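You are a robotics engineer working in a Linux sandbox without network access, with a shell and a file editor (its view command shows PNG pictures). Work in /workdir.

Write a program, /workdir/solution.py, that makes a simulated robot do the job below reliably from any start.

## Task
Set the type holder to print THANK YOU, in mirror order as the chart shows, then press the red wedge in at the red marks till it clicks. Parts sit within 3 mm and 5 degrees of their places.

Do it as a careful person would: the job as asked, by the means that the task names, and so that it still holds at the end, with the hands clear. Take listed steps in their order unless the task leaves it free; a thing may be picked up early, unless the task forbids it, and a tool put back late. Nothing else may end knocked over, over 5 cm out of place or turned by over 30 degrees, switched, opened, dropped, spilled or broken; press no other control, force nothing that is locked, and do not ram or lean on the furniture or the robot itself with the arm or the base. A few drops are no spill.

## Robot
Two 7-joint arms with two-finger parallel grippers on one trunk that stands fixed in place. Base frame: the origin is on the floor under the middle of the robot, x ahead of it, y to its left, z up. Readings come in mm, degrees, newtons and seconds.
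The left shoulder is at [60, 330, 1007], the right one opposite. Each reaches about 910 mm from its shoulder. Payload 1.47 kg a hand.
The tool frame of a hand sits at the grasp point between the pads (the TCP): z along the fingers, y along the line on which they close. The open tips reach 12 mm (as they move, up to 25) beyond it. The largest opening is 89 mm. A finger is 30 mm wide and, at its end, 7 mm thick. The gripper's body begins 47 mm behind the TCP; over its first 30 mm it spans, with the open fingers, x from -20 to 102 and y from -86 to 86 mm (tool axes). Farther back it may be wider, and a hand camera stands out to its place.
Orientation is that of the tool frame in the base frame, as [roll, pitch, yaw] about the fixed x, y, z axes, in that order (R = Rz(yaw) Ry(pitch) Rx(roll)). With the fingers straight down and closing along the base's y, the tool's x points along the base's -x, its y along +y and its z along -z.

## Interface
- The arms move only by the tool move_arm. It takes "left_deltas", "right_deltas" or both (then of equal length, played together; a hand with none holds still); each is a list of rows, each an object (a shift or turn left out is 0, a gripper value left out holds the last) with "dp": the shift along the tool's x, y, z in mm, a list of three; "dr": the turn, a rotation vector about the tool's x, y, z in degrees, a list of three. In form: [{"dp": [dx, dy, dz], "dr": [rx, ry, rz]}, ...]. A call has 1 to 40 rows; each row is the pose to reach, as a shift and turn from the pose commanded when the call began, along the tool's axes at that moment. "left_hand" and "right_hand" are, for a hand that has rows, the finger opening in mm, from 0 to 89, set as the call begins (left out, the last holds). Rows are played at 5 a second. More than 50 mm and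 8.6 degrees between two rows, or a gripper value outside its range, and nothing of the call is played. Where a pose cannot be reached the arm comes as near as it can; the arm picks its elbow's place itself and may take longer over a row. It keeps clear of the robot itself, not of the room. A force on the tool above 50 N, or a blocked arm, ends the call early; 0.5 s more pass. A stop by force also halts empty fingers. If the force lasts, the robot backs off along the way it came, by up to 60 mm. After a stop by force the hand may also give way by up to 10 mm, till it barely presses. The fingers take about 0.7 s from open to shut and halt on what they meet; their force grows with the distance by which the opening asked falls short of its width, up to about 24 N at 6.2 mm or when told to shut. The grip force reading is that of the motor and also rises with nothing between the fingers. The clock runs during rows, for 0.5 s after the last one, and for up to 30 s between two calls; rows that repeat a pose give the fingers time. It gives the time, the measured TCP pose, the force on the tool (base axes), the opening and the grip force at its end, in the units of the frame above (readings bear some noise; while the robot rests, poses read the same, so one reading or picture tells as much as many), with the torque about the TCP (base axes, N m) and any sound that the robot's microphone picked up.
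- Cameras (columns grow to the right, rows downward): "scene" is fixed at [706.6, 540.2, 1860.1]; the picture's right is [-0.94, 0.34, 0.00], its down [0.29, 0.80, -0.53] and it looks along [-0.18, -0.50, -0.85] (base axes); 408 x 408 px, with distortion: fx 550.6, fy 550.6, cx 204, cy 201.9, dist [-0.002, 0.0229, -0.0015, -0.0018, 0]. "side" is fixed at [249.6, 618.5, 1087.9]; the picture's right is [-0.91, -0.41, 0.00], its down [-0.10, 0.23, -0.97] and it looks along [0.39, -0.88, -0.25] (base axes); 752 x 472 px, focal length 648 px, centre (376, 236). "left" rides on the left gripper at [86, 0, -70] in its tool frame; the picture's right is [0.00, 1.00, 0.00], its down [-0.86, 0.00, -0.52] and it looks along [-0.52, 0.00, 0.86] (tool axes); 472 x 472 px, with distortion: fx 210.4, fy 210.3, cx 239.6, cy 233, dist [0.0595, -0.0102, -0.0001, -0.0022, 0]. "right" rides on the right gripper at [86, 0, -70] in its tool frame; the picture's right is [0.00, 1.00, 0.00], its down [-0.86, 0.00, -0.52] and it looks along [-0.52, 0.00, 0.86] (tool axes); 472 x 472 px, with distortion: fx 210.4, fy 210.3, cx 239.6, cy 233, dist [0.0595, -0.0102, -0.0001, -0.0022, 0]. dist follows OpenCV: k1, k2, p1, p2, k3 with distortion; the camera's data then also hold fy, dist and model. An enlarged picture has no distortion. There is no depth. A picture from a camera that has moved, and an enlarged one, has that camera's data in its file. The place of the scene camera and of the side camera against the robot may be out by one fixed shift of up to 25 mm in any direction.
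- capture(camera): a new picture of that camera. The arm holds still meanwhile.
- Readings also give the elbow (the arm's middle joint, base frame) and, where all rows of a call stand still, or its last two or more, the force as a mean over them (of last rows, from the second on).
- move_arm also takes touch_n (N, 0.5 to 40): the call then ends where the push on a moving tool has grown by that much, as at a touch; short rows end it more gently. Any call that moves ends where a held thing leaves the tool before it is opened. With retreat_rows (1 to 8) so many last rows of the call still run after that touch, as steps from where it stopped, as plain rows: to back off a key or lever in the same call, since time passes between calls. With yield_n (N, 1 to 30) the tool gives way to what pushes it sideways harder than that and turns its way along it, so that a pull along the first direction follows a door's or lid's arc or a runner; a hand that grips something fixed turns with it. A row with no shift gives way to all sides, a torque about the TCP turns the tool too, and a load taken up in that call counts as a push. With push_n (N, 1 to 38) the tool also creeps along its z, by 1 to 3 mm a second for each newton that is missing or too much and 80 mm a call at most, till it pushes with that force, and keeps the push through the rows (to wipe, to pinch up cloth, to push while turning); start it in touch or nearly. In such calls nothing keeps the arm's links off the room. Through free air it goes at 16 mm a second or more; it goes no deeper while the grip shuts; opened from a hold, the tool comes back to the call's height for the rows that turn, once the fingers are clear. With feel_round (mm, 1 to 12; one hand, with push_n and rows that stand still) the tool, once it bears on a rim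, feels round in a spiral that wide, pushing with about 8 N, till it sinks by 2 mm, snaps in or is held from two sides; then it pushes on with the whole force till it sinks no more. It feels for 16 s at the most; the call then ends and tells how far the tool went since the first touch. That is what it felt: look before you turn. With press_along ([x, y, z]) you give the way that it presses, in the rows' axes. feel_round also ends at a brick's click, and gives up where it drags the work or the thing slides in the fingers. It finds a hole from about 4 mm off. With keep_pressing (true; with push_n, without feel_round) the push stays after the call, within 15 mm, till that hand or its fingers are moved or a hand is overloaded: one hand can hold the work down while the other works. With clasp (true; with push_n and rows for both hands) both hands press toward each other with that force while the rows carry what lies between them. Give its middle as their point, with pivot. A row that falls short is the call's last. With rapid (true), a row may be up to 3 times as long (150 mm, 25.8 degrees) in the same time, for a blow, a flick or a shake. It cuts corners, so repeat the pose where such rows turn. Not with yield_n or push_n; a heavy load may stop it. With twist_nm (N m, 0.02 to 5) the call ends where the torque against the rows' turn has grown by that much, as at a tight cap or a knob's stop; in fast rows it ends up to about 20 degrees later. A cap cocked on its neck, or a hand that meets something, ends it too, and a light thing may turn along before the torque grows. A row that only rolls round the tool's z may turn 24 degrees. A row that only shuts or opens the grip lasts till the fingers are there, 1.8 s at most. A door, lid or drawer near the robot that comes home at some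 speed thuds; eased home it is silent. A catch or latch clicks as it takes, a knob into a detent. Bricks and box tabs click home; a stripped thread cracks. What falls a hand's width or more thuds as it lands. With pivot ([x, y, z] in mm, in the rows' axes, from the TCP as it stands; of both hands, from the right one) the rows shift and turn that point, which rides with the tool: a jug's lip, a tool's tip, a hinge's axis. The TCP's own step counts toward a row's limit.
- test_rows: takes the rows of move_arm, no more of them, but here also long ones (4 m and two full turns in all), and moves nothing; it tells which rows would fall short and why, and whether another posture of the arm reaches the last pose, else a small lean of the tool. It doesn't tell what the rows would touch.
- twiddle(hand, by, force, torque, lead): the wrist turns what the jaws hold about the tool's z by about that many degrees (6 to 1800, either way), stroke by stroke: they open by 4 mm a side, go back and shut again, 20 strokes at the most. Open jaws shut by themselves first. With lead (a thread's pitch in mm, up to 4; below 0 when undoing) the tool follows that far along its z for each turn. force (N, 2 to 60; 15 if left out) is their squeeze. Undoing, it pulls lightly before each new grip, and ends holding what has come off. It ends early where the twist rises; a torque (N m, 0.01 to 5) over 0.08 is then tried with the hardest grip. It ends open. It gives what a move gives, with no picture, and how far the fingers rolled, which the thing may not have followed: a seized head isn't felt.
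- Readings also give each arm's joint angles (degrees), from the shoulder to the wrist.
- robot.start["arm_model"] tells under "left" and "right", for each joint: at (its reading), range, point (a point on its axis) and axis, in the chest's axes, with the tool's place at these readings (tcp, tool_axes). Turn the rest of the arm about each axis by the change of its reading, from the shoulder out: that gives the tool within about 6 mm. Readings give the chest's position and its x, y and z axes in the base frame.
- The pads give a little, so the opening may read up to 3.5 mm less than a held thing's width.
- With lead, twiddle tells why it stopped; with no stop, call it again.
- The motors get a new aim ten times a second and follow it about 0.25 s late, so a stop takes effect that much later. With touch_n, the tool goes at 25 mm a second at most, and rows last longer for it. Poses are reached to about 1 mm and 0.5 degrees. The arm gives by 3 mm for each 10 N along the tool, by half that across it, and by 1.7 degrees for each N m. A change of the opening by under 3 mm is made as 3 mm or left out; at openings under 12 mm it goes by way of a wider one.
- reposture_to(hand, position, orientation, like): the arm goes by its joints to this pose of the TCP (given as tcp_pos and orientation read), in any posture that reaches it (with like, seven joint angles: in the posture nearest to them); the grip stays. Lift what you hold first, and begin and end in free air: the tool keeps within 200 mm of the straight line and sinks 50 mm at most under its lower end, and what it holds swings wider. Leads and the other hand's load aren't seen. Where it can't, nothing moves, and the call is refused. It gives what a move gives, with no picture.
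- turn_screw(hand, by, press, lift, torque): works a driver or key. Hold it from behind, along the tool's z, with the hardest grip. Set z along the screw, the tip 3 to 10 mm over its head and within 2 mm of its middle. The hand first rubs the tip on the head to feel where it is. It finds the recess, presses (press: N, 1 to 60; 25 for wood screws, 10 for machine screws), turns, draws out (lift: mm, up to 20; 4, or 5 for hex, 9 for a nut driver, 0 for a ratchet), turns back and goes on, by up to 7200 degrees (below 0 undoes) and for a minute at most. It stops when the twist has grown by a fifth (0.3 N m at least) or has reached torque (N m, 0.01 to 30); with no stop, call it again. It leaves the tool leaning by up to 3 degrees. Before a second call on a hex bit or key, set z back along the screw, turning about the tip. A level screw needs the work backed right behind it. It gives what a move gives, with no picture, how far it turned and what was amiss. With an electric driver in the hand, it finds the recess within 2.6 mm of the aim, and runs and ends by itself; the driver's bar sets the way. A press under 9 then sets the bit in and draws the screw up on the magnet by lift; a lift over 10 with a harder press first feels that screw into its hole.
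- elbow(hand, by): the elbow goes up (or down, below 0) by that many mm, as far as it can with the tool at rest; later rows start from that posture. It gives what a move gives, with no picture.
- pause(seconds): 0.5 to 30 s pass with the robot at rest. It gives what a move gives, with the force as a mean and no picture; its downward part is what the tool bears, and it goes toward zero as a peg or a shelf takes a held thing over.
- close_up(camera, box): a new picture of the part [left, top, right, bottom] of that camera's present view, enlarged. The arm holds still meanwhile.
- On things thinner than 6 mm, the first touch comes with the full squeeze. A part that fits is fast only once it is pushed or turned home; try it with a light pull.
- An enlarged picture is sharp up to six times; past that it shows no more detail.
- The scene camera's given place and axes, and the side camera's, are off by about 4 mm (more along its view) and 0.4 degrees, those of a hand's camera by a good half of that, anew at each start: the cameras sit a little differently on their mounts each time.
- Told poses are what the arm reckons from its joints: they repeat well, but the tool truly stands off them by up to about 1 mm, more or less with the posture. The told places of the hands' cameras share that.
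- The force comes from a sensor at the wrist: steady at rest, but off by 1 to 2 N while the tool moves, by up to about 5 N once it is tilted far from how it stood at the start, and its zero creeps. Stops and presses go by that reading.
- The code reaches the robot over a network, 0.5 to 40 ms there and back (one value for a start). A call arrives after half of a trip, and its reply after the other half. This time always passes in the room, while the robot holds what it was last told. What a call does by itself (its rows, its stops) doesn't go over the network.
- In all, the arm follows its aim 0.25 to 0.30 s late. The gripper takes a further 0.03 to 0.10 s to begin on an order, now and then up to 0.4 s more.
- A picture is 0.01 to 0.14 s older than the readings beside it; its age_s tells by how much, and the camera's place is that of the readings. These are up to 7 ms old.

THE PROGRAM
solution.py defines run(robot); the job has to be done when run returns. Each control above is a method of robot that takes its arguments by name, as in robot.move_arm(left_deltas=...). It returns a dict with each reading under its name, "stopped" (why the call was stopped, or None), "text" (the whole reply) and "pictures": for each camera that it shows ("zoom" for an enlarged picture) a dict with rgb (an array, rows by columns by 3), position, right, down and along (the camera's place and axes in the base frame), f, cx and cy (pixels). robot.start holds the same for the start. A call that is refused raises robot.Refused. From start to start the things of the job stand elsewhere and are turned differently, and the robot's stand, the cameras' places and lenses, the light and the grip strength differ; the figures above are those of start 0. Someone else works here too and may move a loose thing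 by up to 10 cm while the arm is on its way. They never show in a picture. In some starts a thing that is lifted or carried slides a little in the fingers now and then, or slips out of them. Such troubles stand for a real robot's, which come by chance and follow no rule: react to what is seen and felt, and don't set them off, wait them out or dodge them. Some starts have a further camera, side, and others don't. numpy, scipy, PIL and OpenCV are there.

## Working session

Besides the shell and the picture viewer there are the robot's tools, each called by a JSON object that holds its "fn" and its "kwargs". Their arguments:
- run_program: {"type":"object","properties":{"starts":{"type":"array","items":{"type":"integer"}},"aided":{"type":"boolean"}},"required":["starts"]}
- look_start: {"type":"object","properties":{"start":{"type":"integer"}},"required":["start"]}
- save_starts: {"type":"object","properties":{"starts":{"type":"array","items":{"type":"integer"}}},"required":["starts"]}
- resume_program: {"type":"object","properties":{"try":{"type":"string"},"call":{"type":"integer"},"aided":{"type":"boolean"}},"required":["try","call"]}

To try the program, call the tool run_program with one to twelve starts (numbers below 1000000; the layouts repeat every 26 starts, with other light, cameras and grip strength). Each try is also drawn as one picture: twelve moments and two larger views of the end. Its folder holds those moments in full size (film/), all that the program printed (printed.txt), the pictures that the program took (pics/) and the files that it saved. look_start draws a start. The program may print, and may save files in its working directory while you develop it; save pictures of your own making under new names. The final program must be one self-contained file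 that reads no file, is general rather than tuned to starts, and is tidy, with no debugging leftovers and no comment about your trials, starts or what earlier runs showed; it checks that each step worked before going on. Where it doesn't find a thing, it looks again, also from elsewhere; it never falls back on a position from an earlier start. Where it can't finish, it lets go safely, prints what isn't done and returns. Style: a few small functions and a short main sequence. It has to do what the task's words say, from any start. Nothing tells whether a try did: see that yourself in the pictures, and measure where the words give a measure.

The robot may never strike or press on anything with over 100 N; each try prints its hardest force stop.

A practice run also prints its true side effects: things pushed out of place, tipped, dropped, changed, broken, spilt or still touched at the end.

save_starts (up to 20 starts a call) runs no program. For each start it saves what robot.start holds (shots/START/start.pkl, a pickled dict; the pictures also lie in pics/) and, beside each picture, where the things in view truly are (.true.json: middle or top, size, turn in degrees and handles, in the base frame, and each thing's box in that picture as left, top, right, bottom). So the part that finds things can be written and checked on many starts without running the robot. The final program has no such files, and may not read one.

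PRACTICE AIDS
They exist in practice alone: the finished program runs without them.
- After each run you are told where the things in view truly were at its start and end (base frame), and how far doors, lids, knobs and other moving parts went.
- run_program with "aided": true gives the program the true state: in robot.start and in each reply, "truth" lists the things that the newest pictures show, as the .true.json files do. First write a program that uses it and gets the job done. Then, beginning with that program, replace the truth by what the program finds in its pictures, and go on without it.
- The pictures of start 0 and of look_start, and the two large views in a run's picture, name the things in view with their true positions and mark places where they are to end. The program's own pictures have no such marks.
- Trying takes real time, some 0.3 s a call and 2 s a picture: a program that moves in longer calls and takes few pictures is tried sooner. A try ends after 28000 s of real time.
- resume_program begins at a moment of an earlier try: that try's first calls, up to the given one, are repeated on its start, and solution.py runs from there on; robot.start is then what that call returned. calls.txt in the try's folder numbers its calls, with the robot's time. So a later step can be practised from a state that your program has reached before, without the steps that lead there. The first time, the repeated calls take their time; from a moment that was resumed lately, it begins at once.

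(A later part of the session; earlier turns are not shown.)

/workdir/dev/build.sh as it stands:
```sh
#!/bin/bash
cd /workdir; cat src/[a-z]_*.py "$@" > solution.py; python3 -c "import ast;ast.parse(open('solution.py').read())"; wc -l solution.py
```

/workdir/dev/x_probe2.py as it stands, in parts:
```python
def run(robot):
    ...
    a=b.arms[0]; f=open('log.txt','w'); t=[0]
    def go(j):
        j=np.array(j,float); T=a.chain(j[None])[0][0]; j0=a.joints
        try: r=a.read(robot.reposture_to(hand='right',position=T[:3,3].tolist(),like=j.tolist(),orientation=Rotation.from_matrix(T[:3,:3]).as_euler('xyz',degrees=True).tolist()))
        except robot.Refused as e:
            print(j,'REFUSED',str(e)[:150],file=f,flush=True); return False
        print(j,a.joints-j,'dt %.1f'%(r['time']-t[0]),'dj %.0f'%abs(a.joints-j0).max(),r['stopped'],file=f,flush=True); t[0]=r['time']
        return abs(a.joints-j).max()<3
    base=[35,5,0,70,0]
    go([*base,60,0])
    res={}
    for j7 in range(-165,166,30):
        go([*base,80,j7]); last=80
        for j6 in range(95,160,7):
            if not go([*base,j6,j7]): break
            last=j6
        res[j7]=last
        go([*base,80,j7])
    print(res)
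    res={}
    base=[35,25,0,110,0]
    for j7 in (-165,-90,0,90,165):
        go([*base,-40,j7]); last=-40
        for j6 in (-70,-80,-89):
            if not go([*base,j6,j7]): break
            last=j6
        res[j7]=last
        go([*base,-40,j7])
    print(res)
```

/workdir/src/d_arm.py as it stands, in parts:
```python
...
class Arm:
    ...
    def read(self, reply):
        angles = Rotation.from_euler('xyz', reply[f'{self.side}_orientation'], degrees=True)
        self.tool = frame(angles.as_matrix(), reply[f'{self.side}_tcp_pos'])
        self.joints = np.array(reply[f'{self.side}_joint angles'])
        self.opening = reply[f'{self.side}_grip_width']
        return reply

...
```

```bash
cd /workdir && cat runs/026_start54/log.txt | cut -c1-170; tail -5 solution.py
```

```text
[35.  5.  0. 70.  0. 60.  0.] [-5. -0.  5.  0. -1. -0.  0.] dt 9.1 dj 155 None
[  35.    5.    0.   70.    0.   80. -165.] [-11.   0.  12.  -1.  -2.   0.   1.] dt 3.9 dj 164 None
[  35.    5.    0.   70.    0.   95. -165.] [-12.  -0.  13.   0.  -1.  -0.   1.] dt 1.1 dj 14 None
[  35.    5.    0.   70.    0.   80. -165.] [-12.   0.  13.  -0.  -1.   0.   1.] dt 1.0 dj 14 None
[  35.    5.    0.   70.    0.   80. -135.] [-11.   0.  12.  -0.  -2.   0.   1.] dt 1.3 dj 30 None
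[  35.    5.    0.   70.    0.   95. -135.] [-11.  -0.  12.   1.  -1.  -0.   1.] dt 1.0 dj 14 None
[  35.    5.    0.   70.    0.   80. -135.] [-11.   0.  12.  -0.  -2.   0.   1.] dt 1.2 dj 14 None
[  35.    5.    0.   70.    0.   80. -105.] [-10.  -0.  11.   0.  -1.  -0.   1.] dt 1.3 dj 30 None
[  35.    5.    0.   70.    0.   95. -105.] [-10.  -0.  12.   1.  -1.  -1.   1.] dt 1.1 dj 15 None
[  35.    5.    0.   70.    0.   80. -105.] [-10.   0.  12.  -0.  -2.   0.   1.] dt 1.0 dj 14 None
[ 35.   5.   0.  70.   0.  80. -75.] [-10.   0.  11.   0.  -2.   0.   1.] dt 1.3 dj 30 None
[ 35.   5.   0.  70.   0.  95. -75.] [-10.  -0.  11.   1.  -1.  -1.   1.] dt 1.1 dj 14 None
[ 35.   5.   0.  70.   0.  80. -75.] [-10.   0.  11.  -0.  -2.   0.   1.] dt 1.0 dj 14 None
[ 35.   5.   0.  70.   0.  80. -45.] [-9. -0. 10.  1. -1. -0.  1.] dt 1.3 dj 30 None
[ 35.   5.   0.  70.   0.  95. -45.] [-9. -0. 10.  0. -1. -0.  1.] dt 1.0 dj 15 None
[ 35.   5.   0.  70.   0.  80. -45.] [-10.   0.  10.  -0.  -1.   0.   1.] dt 1.1 dj 14 None
[ 35.   5.   0.  70.   0.  80. -15.] [-9.  0. 10. -0. -1.  0.  1.] dt 1.4 dj 30 None
[ 35.   5.   0.  70.   0.  95. -15.] [-9. -0. 10.  0. -1. -0.  0.] dt 1.1 dj 14 None
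[ 35.   5.   0.  70.   0.  80. -15.] [-9.  0. 10. -0. -1.  0.  1.] dt 1.1 dj 14 None
[35.  5.  0. 70.  0. 80. 15.] [-8.  0.  9. -0. -1.  0.  1.] dt 1.4 dj 30 None
[35.  5.  0. 70.  0. 95. 15.] [-8. -0.  9.  1. -1. -0.  1.] dt 1.0 dj 14 None
[35.  5.  0. 70.  0. 80. 15.] [-8.  0.  9. -0. -1.  0.  1.] dt 1.0 dj 14 None
[35.  5.  0. 70.  0. 80. 45.] [-8. -0.  8.  0. -1.  0.  1.] dt 1.3 dj 30 None
[35.  5.  0. 70.  0. 95. 45.] [-8. -0.  8.  0. -1. -0.  1.] dt 1.1 dj 15 None
[35.  5.  0. 70.  0. 80. 45.] [-8.  0.  9. -1. -1.  1.  1.] dt 1.0 dj 14 None
[35.  5.  0. 70.  0. 80. 75.] [-7.  0.  8.  0. -1. -0.  1.] dt 1.3 dj 30 None
[35.  5.  0. 70.  0. 95. 75.] [-7. -0.  8.  0. -1. -0.  1.] dt 1.0 dj 15 None
[35.  5.  0. 70.  0. 80. 75.] [-7.  0.  8. -0. -1.  0.  1.] dt 1.1 dj 14 None
[ 35.   5.   0.  70.   0.  80. 105.] [-6.  0.  7. -0. -1.  0.  1.] dt 1.3 dj 30 None
[ 35.   5.   0.  70.   0.  95. 105.] [-7. -0.  7.  0. -0. -0.  1.] dt 1.0 dj 14 None
[ 35.   5.   0.  70.   0.  80. 105.] [-6.  0.  7. -1. -1.  1.  1.] dt 1.1 dj 14 None
[ 35.   5.   0.  70.   0.  80. 135.] [-6. -0.  6.  0. -1. -0.  0.] dt 1.3 dj 30 None
[ 35.   5.   0.  70.   0.  95. 135.] [-6. -0.  6.  0. -0. -0.  0.] dt 1.0 dj 15 None
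[ 35.   5.   0.  70.   0.  80. 135.] [-6. -0.  6.  0. -1. -0.  0.] dt 1.2 dj 15 None
[ 35.   5.   0.  70.   0.  80. 165.] [-5.  0.  6. -0. -1.  0.  0.] dt 1.3 dj 30 None
[ 35.   5.   0.  70.   0.  95. 165.] [-5.  0.  6.  0. -1. -0.  0.] dt 1.1 dj 15 None
[ 35.   5.   0.  70.   0.  80. 165.] [-5.  0.  6. -0. -0.  0.  0.] dt 1.0 dj 15 None
[  35.   25.    0.  110.    0.  -40. -165.] [-132.  -86.   93.   -6.  -27.  -12.   83.] dt 5.6 dj 248 None
[  35.   25.    0.  110.    0.  -70. -165.] [-127.  -96.   86.    2.   10.    6.   73.] dt 1.4 dj 37 None
[  35.   25.    0.  110.    0.  -40. -165.] [ 2.  0. -2. -0. -1.  0.  1.] dt 3.4 dj 129 None
[ 35.  25.   0. 110.   0. -40. -90.] [-1.  0.  1.  0.  1. -0. -1.] dt 2.4 dj 73 None
[ 35.  25.   0. 110.   0. -70. -90.] [-1. -0.  1.  0.  0.  0. -0.] dt 1.3 dj 30 None
[ 35.  25.   0. 110.   0. -80. -90.] [-1. -0.  1.  0. -0.  0. -0.] dt 0.9 dj 10 None
[ 35.  25.   0. 110.   0. -89. -90.] [-1.  0.  1.  0. -0.  0. -0.] dt 0.9 dj 9 None
[ 35.  25.   0. 110.   0. -40. -90.] [-0.  0.  0.  0.  0. -0. -0.] dt 1.7 dj 49 None
[ 35.  25.   0. 110.   0. -40.   0.] [-2. -0.  3.  0.  2.  0. -2.] dt 2.5 dj 88 None
[ 35.  25.   0. 110.   0. -70.   0.] [-3.  0.  4.  0. -0.  0. -2.] dt 1.3 dj 30 None
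[ 35.  25.   0. 110.   0. -40.   0.] [-0.  0.  1.  0.  1. -0. -1.] dt 1.4 dj 30 None
[ 35.  25.   0. 110.   0. -40.  90.] [-1.  0.  1.  0.  0.  0. -0.] dt 2.5 dj 91 None
[ 35.  25.   0. 110.   0. -70.  90.] [-2.  0.  2.  0. -0. -0. -1.] dt 1.3 dj 30 None
[ 35.  25.   0. 110.   0. -80.  90.] [-2. -0.  3.  0. -0.  0. -1.] dt 0.9 dj 10 None
[ 35.  25.   0. 110.   0. -89.  90.] [-2. -0.  3.  0. -0.  0. -1.] dt 0.9 dj 9 None
[ 35.  25.   0. 110.   0. -40.  90.] [-1.  0.  2.  0.  0. -0. -1.] dt 1.7 dj 49 None
[ 35.  25.   0. 110.   0. -40. 165.] [-0.  0.  1.  0.  1. -0. -1.] dt 2.2 dj 75 None
[ 35.  25.   0. 110.   0. -70. 165.] [-2. -0.  3.  0. -0.  0. -1.] dt 1.4 dj 30 None
[ 35.  25.   0. 110.   0. -40. 165.] [-1.  0.  1. -0.  0. -0. -0.] dt 1.3 dj 29 None
            if not go([*base,j6,j7]): break
            last=j6
        res[j7]=last
        go([*base,-40,j7])
    print(res)
```

```bash
cd /workdir && python3 - <<'E'
s=open('dev/x_probe2.py').read()
s=s.replace("abs(a.joints-j).max()<3","abs(a.joints-j)[3:].max()<5").replace("base=[35,5,0,70,0]","base=[35,-20,0,100,0]").replace("range(95,160,7)","range(98,170,6)")
s=s[:s.index("    res={}\n    base=[35,25")]
open('dev/x_probe2.py','w').write(s)
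E
bash dev/build.sh dev/x_probe2.py
```

```text
1169 solution.py
```

{"fn": "run_program", "kwargs": {"starts": [54]}}

```text
start 54: the program ran to its end; ended at 176 s after 168 calls; force stops 0; side effects: none; picture: runs/027_start54/film.png
truly, at the start (base frame, mm): flower block middle [574.0, -166.0, 762.0], turned 102.0 degrees; letter u block middle [683.0, 124.0, 762.0], turned -161.0 degrees; letter o block middle [674.0, -276.0, 762.0], turned 59.0 degrees; letter y block middle [661.0, 87.0, 762.0], turned 92.0 degrees; heart block middle [614.0, -270.0, 762.0], turned -167.0 degrees; letter k block middle [526.0, 12.0, 751.0], turned -81.0 degrees; letter n block middle [766.0, -426.0, 753.0], turned -10.0 degrees; letter a block middle [525.0, 100.0, 753.0], turned 100.0 degrees; letter h block middle [528.0, -177.0, 753.0], turned 8.0 degrees; letter t block middle [521.0, -72.0, 753.0], turned -111.0 degrees; flower block middle [739.0, -308.0, 762.0], turned -8.0 degrees; red wedge middle [681.0, -161.0, 755.0], turned -19.0 degrees; cream washer middle [542.0, 260.0, 758.0], turned -90.0 degrees; letter e block middle [646.0, 147.0, 762.0], turned -90.0 degrees; letter s block middle [646.0, 51.0, 762.0], turned -90.0 degrees; cream washer middle [542.0, 320.0, 758.0], turned -90.0 degrees
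truly, at the end (base frame, mm): flower block middle [574.0, -166.0, 762.0], turned 102.0 degrees; letter u block middle [683.0, 124.0, 762.0], turned -161.0 degrees; letter o block middle [674.0, -276.0, 762.0], turned 59.0 degrees; letter y block middle [661.0, 87.0, 762.0], turned 92.0 degrees; heart block middle [614.0, -270.0, 762.0], turned -167.0 degrees; letter k block middle [526.0, 12.0, 751.0], turned -81.0 degrees; letter n block middle [766.0, -426.0, 753.0], turned -10.0 degrees; letter a block middle [525.0, 100.0, 753.0], turned 100.0 degrees; letter h block middle [528.0, -177.0, 753.0], turned 8.0 degrees; letter t block middle [521.0, -72.0, 753.0], turned -111.0 degrees; flower block middle [739.0, -308.0, 762.0], turned -8.0 degrees; red wedge middle [681.0, -161.0, 755.0], turned -19.0 degrees; spacer strip middle [528.0, 449.0, 758.0], turned -90.0 degrees; cream washer middle [542.0, 320.0, 758.0], turned -90.0 degrees; cream washer middle [542.0, 260.0, 758.0], turned -90.0 degrees; spacer strip middle [572.0, 449.0, 758.0], turned -90.0 degrees
{-165: 152, -135: 164, -105: 158, -75: 158, -45: 164, -15: 164, 15: 164, 45: 164, 75: 158, 105: 158, 135: 164, 165: 152}
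```

```bash
cd /workdir && grep -v "dt 0.9\|dt 1.[0-4]" runs/027_start54/log.txt | cut -c1-170 | head -50; cat > dev/x_probe3.py <<'E'


def run(robot):
    np.set_printoptions(precision=1,suppress=True,linewidth=200)
    s=robot.start
    print({k:v for k,v in s.items() if k.startswith('right') or k in('time','stopped')})
    print(s['text'][:600]); print(s.keys())
E
bash dev/build.sh dev/x_probe3.py
```

```text
[ 35. -20.   0. 100.   0.  60.   0.] [-1.  0.  1.  0.  0.  0. -0.] dt 9.1 dj 155 None
[  35.  -20.    0.  100.    0.   80. -165.] [ 0.  0. -0. -0. -0.  0.  0.] dt 3.9 dj 164 None
[  35.  -20.    0.  100.    0.  110. -165.] [ 1. -0. -0.  0. -0. -0.  0.] dt 0.8 dj 6 None
[  35.  -20.    0.  100.    0.  128. -165.] [ 1. -0. -1.  0.  0. -0.  0.] dt 0.8 dj 6 None
[  35.  -20.    0.  100.    0.  146. -165.] [ 1.  0. -1. -0.  0.  0.  0.] dt 0.8 dj 6 None
[  35.  -20.    0.  100.    0.  158. -165.] REFUSED it found no way there; nothing moved
[  35.  -20.    0.  100.    0.   80. -165.] [ 2.  0. -1. -0. -1.  0.  1.] dt 2.2 dj 72 None
[  35.  -20.    0.  100.    0.  104. -135.] [ 0. -0.  0.  0.  0. -0. -0.] dt 0.8 dj 6 None
[  35.  -20.    0.  100.    0.  128. -135.] [ 0. -0. -0.  0.  0. -0. -0.] dt 0.8 dj 6 None
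[  35.  -20.    0.  100.    0.  146. -135.] [ 0. -0. -0. -0.  0. -0.  0.] dt 0.8 dj 6 None
[  35.  -20.    0.  100.    0.  158. -135.] [ 0. -0. -0.  0.  0. -0.  0.] dt 0.8 dj 6 None
[  35.  -20.    0.  100.    0.   80. -135.] [ 1.  0. -1. -0. -0.  0.  0.] dt 2.4 dj 84 None
[  35.  -20.    0.  100.    0.  110. -105.] [-1. -0.  0.  0.  0. -0. -0.] dt 0.8 dj 6 None
[  35.  -20.    0.  100.    0.  128. -105.] [-1.  0.  1.  0.  0.  0. -0.] dt 0.8 dj 6 None
[  35.  -20.    0.  100.    0.  140. -105.] [-1.  0.  1. -0.  0.  0. -0.] dt 0.8 dj 6 None
[  35.  -20.    0.  100.    0.  158. -105.] [-1. -0.  0.  0. -0. -0. -1.] dt 0.8 dj 6 None
[  35.  -20.    0.  100.    0.  164. -105.] REFUSED it found no way there; nothing moved
[  35.  -20.    0.  100.    0.   80. -105.] [ 0. -0.  0.  0. -0.  0.  0.] dt 2.3 dj 78 None
[ 35. -20.   0. 100.   0. 116. -75.] [-1. -0.  1.  0.  0. -0. -0.] dt 0.8 dj 6 None
[ 35. -20.   0. 100.   0. 128. -75.] [-1. -0.  1.  0.  0.  0. -0.] dt 0.8 dj 6 None
[ 35. -20.   0. 100.   0. 146. -75.] [-1. -0.  1.  0.  0.  0. -0.] dt 0.8 dj 6 None
[ 35. -20.   0. 100.   0. 164. -75.] REFUSED it found no way there; nothing moved
[ 35. -20.   0. 100.   0.  80. -75.] [-2.  0.  1. -0.  0.  0. -0.] dt 2.2 dj 78 None
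[ 35. -20.   0. 100.   0. 104. -45.] [-2. -0.  1.  0.  0. -0. -0.] dt 0.8 dj 6 None
[ 35. -20.   0. 100.   0. 122. -45.] [-2. -0.  1.  0.  0. -0. -1.] dt 0.8 dj 6 None
[ 35. -20.   0. 100.   0. 140. -45.] [-2.  0.  2.  0. -0.  0. -1.] dt 0.8 dj 6 None
[ 35. -20.   0. 100.   0. 152. -45.] [-2. -0.  2. -0. -0.  0. -1.] dt 0.8 dj 6 None
[ 35. -20.   0. 100.   0.  80. -45.] [ 0.  0. -0. -0.  0.  0.  0.] dt 2.3 dj 84 None
[ 35. -20.   0. 100.   0. 116. -15.] [-2.  0.  2. -0.  0.  0. -1.] dt 0.8 dj 6 None
[ 35. -20.   0. 100.   0. 134. -15.] [ 0. -0. -0.  0.  0.  0.  0.] dt 0.8 dj 6 None
[ 35. -20.   0. 100.   0. 152. -15.] [-0. -0.  0.  0.  0.  0.  0.] dt 0.8 dj 6 None
[ 35. -20.   0. 100.   0. 164. -15.] [-0. -0.  0.  0.  0.  0. -0.] dt 0.8 dj 6 None
[ 35. -20.   0. 100.   0.  80. -15.] [-1.  0.  1.  0.  0.  0. -0.] dt 2.4 dj 84 None
[ 35. -20.   0. 100.   0. 116.  15.] [-2. -0.  2.  0.  0.  0. -1.] dt 0.8 dj 6 None
[ 35. -20.   0. 100.   0. 134.  15.] [-3. -0.  2.  0.  0.  0. -1.] dt 0.8 dj 6 None
[ 35. -20.   0. 100.   0. 146.  15.] [-3.  0.  2.  0. -0.  0. -1.] dt 0.8 dj 6 None
[ 35. -20.   0. 100.   0. 164.  15.] [-3. -0.  2. -0. -1.  0. -2.] dt 0.8 dj 6 None
[ 35. -20.   0. 100.   0.  80.  15.] [-2.  0.  1.  0.  1.  0. -0.] dt 2.4 dj 84 None
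[ 35. -20.   0. 100.   0. 110.  45.] [-2. -0.  2.  0.  1. -0. -1.] dt 0.8 dj 6 None
[ 35. -20.   0. 100.   0. 128.  45.] [-3.  0.  2.  0.  0.  0. -1.] dt 0.8 dj 6 None
[ 35. -20.   0. 100.   0. 146.  45.] [-4. -0.  3.  0. -0.  0. -1.] dt 0.8 dj 6 None
[ 35. -20.   0. 100.   0. 158.  45.] [-4. -0.  3.  0. -1. -0. -2.] dt 0.8 dj 6 None
[ 35. -20.   0. 100.   0.  80.  45.] [-3. -0.  2.  0.  1.  0. -1.] dt 2.4 dj 84 None
[ 35. -20.   0. 100.   0. 110.  75.] [ 1. -0. -0.  0.  0. -0.  0.] dt 0.8 dj 6 None
[ 35. -20.   0. 100.   0. 128.  75.] [-0. -0.  0.  0.  0. -0. -0.] dt 0.8 dj 6 None
[ 35. -20.   0. 100.   0. 140.  75.] [-1. -0.  0. -0.  0.  0. -0.] dt 0.8 dj 6 None
[ 35. -20.   0. 100.   0. 158.  75.] [ 1. -0. -1.  0.  0.  0.  1.] dt 0.8 dj 6 None
[ 35. -20.   0. 100.   0. 164.  75.] REFUSED it found no way there; nothing moved
[ 35. -20.   0. 100.   0.  80.  75.] [-2.  0.  1. -0.  1.  0. -1.] dt 2.3 dj 78 None
[ 35. -20.   0. 100.   0. 116. 105.] [-1. -0.  1.  0.  0. -0. -0.] dt 0.8 dj 6 None
1152 solution.py
```

{"fn": "resume_program", "kwargs": {"try": "025_start54", "call": 248}}

```text
start 54: the program ran to its end; ended at 360 s after 0 calls; force stops 0; side effects: ts k is still touched; picture: runs/028_start54/film.png
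truly, at the start (base frame, mm): flower block middle [574.0, -166.0, 762.0], turned 102.0 degrees; letter u block middle [683.0, 124.0, 762.0], turned -161.0 degrees; letter o block middle [674.0, -276.0, 762.0], turned 59.0 degrees; letter y block middle [661.0, 87.0, 762.0], turned 92.0 degrees; heart block middle [614.0, -270.0, 762.0], turned -167.0 degrees; letter k block middle [526.0, 12.0, 751.0], turned -81.0 degrees; letter n block middle [766.0, -426.0, 753.0], turned -10.0 degrees; letter a block middle [525.0, 100.0, 753.0], turned 100.0 degrees; letter h block middle [528.0, -177.0, 753.0], turned 8.0 degrees; letter t block middle [521.0, -72.0, 753.0], turned -111.0 degrees; flower block middle [739.0, -308.0, 762.0], turned -8.0 degrees; red wedge middle [681.0, -161.0, 755.0], turned -19.0 degrees; cream washer middle [542.0, 260.0, 758.0], turned -90.0 degrees; letter e block middle [646.0, 147.0, 762.0], turned -90.0 degrees; letter s block middle [646.0, 51.0, 762.0], turned -90.0 degrees; cream washer middle [542.0, 320.0, 758.0], turned -90.0 degrees
truly, at the end (base frame, mm): flower block middle [631.0, -18.0, 776.0], turned 90.0 degrees; letter u block middle [631.0, -34.0, 776.0], turned -90.0 degrees; letter o block middle [631.0, -50.0, 776.0], turned -90.0 degrees; letter y block middle [631.0, -66.0, 776.0], turned -90.0 degrees; heart block middle [631.0, -82.0, 776.0], turned -90.0 degrees; letter k block middle [581.0, -265.0, 796.0], turned -90.0 degrees; letter n block middle [766.0, -426.0, 753.0], turned -10.0 degrees; letter a block middle [525.0, 100.0, 753.0], turned 100.0 degrees; letter h block middle [528.0, -177.0, 753.0], turned 8.0 degrees; letter t block middle [521.0, -72.0, 753.0], turned -111.0 degrees; flower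 block middle [739.0, -308.0, 762.0], turned -8.0 degrees; red wedge middle [681.0, -161.0, 755.0], turned -19.0 degrees; type holder middle [631.0, -105.0, 761.0], turned -90.0 degrees; type board middle [676.0, -105.0, 747.0], turned -90.0 degrees; type chart middle [751.0, -105.0, 790.0], turned -90.0 degrees; spacer strip middle [528.0, 449.0, 758.0], turned -90.0 degrees
{'stopped': None, 'time': 360.1, 'right_tcp_pos': [600.3, -265.6, 811.6], 'right_orientation': [-179.8, 41.0, 0.0], 'right_contact_force': [0.6, 1.5, 1.1], 'right_moment': [-0.15, -0.04, 0.16], 'right_grip_width': 16.1, 'right_grip_force': 26.0, 'right_joint angles': [5.0, 75.3, 0.0, 24.8, 4.0, 120.8, 5.8], 'right_elbow': [355.9, -304.0, 1031.1], 'right hand out of reach, approached as far as the arm can': 'row 2 (row 2: the arm is stretched; short by 4.0 mm and 3.0 degrees)', "right joints allow a turn about the tool's z of": [170.0, -190.0]}
time: 360.1
left_tcp_pos: [390.2, 379.2, 1026.9]
left_orientation: [-179.9, -0.1, 90.2]
left_contact_force: [-0.1, 0.7, -0.1]
left_moment: [-0.1, -0.01, 0.0]
left_grip_width: 30.7
left_grip_force: 0.0
left_joint angles: [-9.0, -28.3, 0.5, 133.6, 0.1, 74.8, 81.5]
left_elbow: [-31.0, 315.2, 1289.9]
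right_tcp_pos: [600.3, -265.6, 811.6]
right_orientation: [-179.8, 41.0, 0.0]
right_contact_force: [0.6, 1.5, 1.1]
right_moment: [-0.15, -0.04, 0.16]
right_grip_width: 16.1
right_grip_force: 26.0
right_joint angles: [5.0, 75.3, 0.0, 24.8, 4.0, 120.8, 5.8]
right_elbow: [355.9, -304.0, 1031.1]
right hand
dict_keys(['stopped', 'text', 'time', 'left_tcp_pos', 'left_orientation', 'left_contact_force', 'left_moment', 'left_grip_width', 'left_grip_force', 'left_joint angles', 'left_elbow', 'right_tcp_pos', 'right_orientation', 'right_contact_force', 'right_moment', 'right_grip_width', 'right_grip_force', 'right_joint angles', 'right_elbow', 'right hand out of reach, approached as far as the arm can', "right joints allow a turn about the tool's z of", 'chest position', 'chest axes', 'pictures', 'arm_model'])
```

{"fn": "resume_program", "kwargs": {"try": "025_start54", "call": 280}}

```text
start 54: the program ran to its end; ended at 403 s after 0 calls; force stops 0; side effects: ts k on the floor; picture: runs/029_start54/film.png
truly, at the start (base frame, mm): flower block middle [574.0, -166.0, 762.0], turned 102.0 degrees; letter u block middle [683.0, 124.0, 762.0], turned -161.0 degrees; letter o block middle [674.0, -276.0, 762.0], turned 59.0 degrees; letter y block middle [661.0, 87.0, 762.0], turned 92.0 degrees; heart block middle [614.0, -270.0, 762.0], turned -167.0 degrees; letter k block middle [526.0, 12.0, 751.0], turned -81.0 degrees; letter n block middle [766.0, -426.0, 753.0], turned -10.0 degrees; letter a block middle [525.0, 100.0, 753.0], turned 100.0 degrees; letter h block middle [528.0, -177.0, 753.0], turned 8.0 degrees; letter t block middle [521.0, -72.0, 753.0], turned -111.0 degrees; flower block middle [739.0, -308.0, 762.0], turned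 -8.0 degrees; red wedge middle [681.0, -161.0, 755.0], turned -19.0 degrees; cream washer middle [542.0, 260.0, 758.0], turned -90.0 degrees; letter e block middle [646.0, 147.0, 762.0], turned -90.0 degrees; letter s block middle [646.0, 51.0, 762.0], turned -90.0 degrees; cream washer middle [542.0, 320.0, 758.0], turned -90.0 degrees
truly, at the end (base frame, mm): flower block middle [631.0, -18.0, 776.0], turned 90.0 degrees; letter u block middle [631.0, -34.0, 776.0], turned -90.0 degrees; letter o block middle [631.0, -50.0, 776.0], turned -90.0 degrees; letter y block middle [631.0, -66.0, 776.0], turned -90.0 degrees; heart block middle [631.0, -82.0, 776.0], turned -90.0 degrees; letter k block middle [-141.0, -403.0, 8.0], turned -153.0 degrees; letter n block middle [766.0, -426.0, 753.0], turned -10.0 degrees; letter a block middle [525.0, 100.0, 753.0], turned 100.0 degrees; letter h block middle [528.0, -177.0, 753.0], turned 8.0 degrees; letter t block middle [521.0, -72.0, 753.0], turned -111.0 degrees; flower block middle [739.0, -308.0, 762.0], turned -8.0 degrees; red wedge middle [681.0, -161.0, 755.0], turned -19.0 degrees; type holder middle [631.0, -105.0, 761.0], turned -90.0 degrees; type board middle [676.0, -105.0, 747.0], turned -90.0 degrees; type chart middle [751.0, -105.0, 790.0], turned -90.0 degrees; spacer strip middle [528.0, 449.0, 758.0], turned -90.0 degrees
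{'stopped': None, 'time': 402.9, 'right_tcp_pos': [520.2, -264.8, 846.3], 'right_orientation': [179.9, -55.1, -179.6], 'right_contact_force': [1.0, 2.2, 1.2], 'right_moment': [-0.16, -0.05, 0.26], 'right_grip_width': 0.0, 'right_grip_force': 21.2, 'right_joint angles': [-6.2, 60.5, 23.0, 55.0, -8.3, 121.6, -165.1], 'right_elbow': [338.9, -340.0, 1109.1], "right joints allow a turn about the tool's z of": [360.0, -20.0]}
time: 402.9
left_tcp_pos: [390.2, 379.3, 1026.9]
left_orientation: [-179.8, -0.1, 90.2]
left_contact_force: [0.5, 0.0, -0.3]
left_moment: [0.0, 0.08, 0.0]
left_grip_width: 30.7
left_grip_force: 0.0
left_joint angles: [-9.0, -28.3, 0.5, 133.6, 0.1, 74.8, 81.5]
left_elbow: [-31.0, 315.2, 1289.9]
right_tcp_pos: [520.2, -264.8, 846.3]
right_orientation: [179.9, -55.1, -179.6]
right_contact_force: [1.0, 2.2, 1.2]
right_moment: [-0.16, -0.05, 0.26]
right_grip_width: 0.0
right_grip_force: 21.2
right_joint angles: [-6.2, 60.5, 23.0, 55.0, -8.3, 121.6, -165.1]
right_elbow: [338.9, -340.0, 1109.1]
right
dict_keys(['stopped', 'text', 'time', 'left_tcp_pos', 'left_orientation', 'left_contact_force', 'left_moment', 'left_grip_width', 'left_grip_force', 'left_joint angles', 'left_elbow', 'right_tcp_pos', 'right_orientation', 'right_contact_force', 'right_moment', 'right_grip_width', 'right_grip_force', 'right_joint angles', 'right_elbow', "right joints allow a turn about the tool's z of", 'chest position', 'chest axes', 'pictures', 'arm_model'])
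```

```bash
cd /workdir && cat dev/ed.py && cp -r src /tmp/src_025 && cat > /tmp/e.py <<'E'
exec(open('/workdir/dev/ed.py').read())
E
cat dev/smoke.py; cat dev/t17.py
```

```text
def sub(f,a,b):
    f='/workdir/'+f; s=open(f).read(); assert s.count(a)==1,(f,a,s.count(a)); open(f,'w').write(s.replace(a,b))
def between(f,a,b,new):
    f='/workdir/'+f; s=open(f).read(); i=s.index(a); j=s.index(b,i+1) if b else len(s); open(f,'w').write(s[:i]+new+s[j:])
# runs solution.py against a stub that follows orders and always shows one picture
import pickle,runpy,os,json,cv2,numpy as np
os.makedirs('/tmp/smoke',exist_ok=True); os.chdir('/tmp/smoke')
class R:
    class Refused(Exception): pass
    def __init__(s): s.start=pickle.load(open('/workdir/shots/35/start.pkl','rb')); s.r=dict(s.start,stopped=None); s.n=0
    def close_up(s,camera,box):
        f='/workdir/runs/021_start35/pics/001_zoom'; p=json.load(open(f+'.json')); p['rgb']=cv2.imread(f+'.png')[...,::-1].copy(); s.n+=1
        if s.n>6: raise KeyboardInterrupt
        return dict(s.r,pictures={'zoom':p})
    def reposture_to(s,hand,position,orientation,like):
        s.r=dict(s.r,**{hand+'_tcp_pos':position,hand+'_orientation':orientation,hand+'_joint angles':like}); return s.r
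    def move_arm(s,**k): return s.r
    pause=move_arm
try: runpy.run_path('/workdir/solution.py')['run'](R())
except KeyboardInterrupt: print('smoke ok')
exec(open('/workdir/dev/lib.py').read())
from multiprocessing import Pool
class Rb: pass
def fake(s,rng):
    r=Rb(); r.start=pickle.load(open(f'/workdir/shots/{s}/start.pkl','rb')); b=Bench(r); H=true_holder(s); b.furnish(H); seen=set()
    for t in start_truth(s):
        n=t['name']
        if 'block' not in n and 'wedge' not in n: continue
        n=n.replace('letter ','').replace(' block','').replace('red ',''); n=n.upper() if len(n)==1 else n
        if n in 'SRE': continue
        lo,hi=t['foot_top_z']; h=hi-lo
        if n=='wedge': R=pose(yaw=rng.uniform(0,360))@pose(pitch=90); z=lo+6
        elif t['tilt']==0: R=pose(yaw=t['yaw']); z=lo+13.5
        elif h<18: R=pose(yaw=rng.uniform(0,360))@pose(pitch=90); z=lo+7.8
        elif h<24: R=pose(yaw=rng.uniform(0,360))@pose(roll=90); z=lo+10.85
        else: R=pose(yaw=rng.uniform(0,360))@pose(pitch=90); z=lo+7.8
        p=Piece(WEDGE if n=='wedge' else BLOCK,pose(*t['centre'][:2],z)@R); p.sign=n; p.known=True; b.pieces.append(p)
    for n,x,y in (('S',-156,15),('R',-156,70),('E',-252,15)):
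        p=Piece(BLOCK,H@pose(x,y,BOARD_TOP+13.5)); p.sign=n; b.pieces.append(p)
    return b
def one(s):
    b=fake(s,np.random.default_rng(s+SEED)); out=[]; t0=time.time()
    for sign,slot in [*zip(LINE,SLOTS),('wedge',WEDGE_SLOT)]:
        slot=b.holder@slot; P=[p for p in b.pieces if p.sign==sign and p not in b.line]
        if not P: out.append(sign+'?'); continue
        p=min(P,key=lambda p:norm(p.place-slot[:3,3])); txt=''
        for k in range(5):
            try: a,g,T=plan_move(b,p,slot)
            except Trouble: txt+=' FAIL'; T=slot; p.pose=T; break
            ln=lambda T:int(round(np.degrees(np.arccos(np.clip(-(T@g)[2,2],-1,1)))))
            if T is not slot or ln(p.pose) or ln(T): txt+=f" {a.side[0]}{grasp_width(p.shape,g)}:{ln(p.pose)}/{ln(T)}"+('' if T is slot else f"@{apply(inv(b.holder),T[:3,3])[:2].round().astype(int).tolist()}{'' if T[2,2]>.9 else '_'}".replace(' ',''))
            p.pose=T
            if V: print(sign,txt,round(time.time()-t0,1),flush=True)
            if T is slot: break
        b.line.append(p)
        if txt: out.append(sign[:2]+txt)
    return f'{s} t{time.time()-t0:.0f} '+' | '.join(out)
SEED=int(sys.argv[1]); V=len(sys.argv)==3
if __name__=='__main__':
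    for r in Pool(2).imap(one,[int(a) for a in sys.argv[2:]] or range(26)): print(r,flush=True)
```

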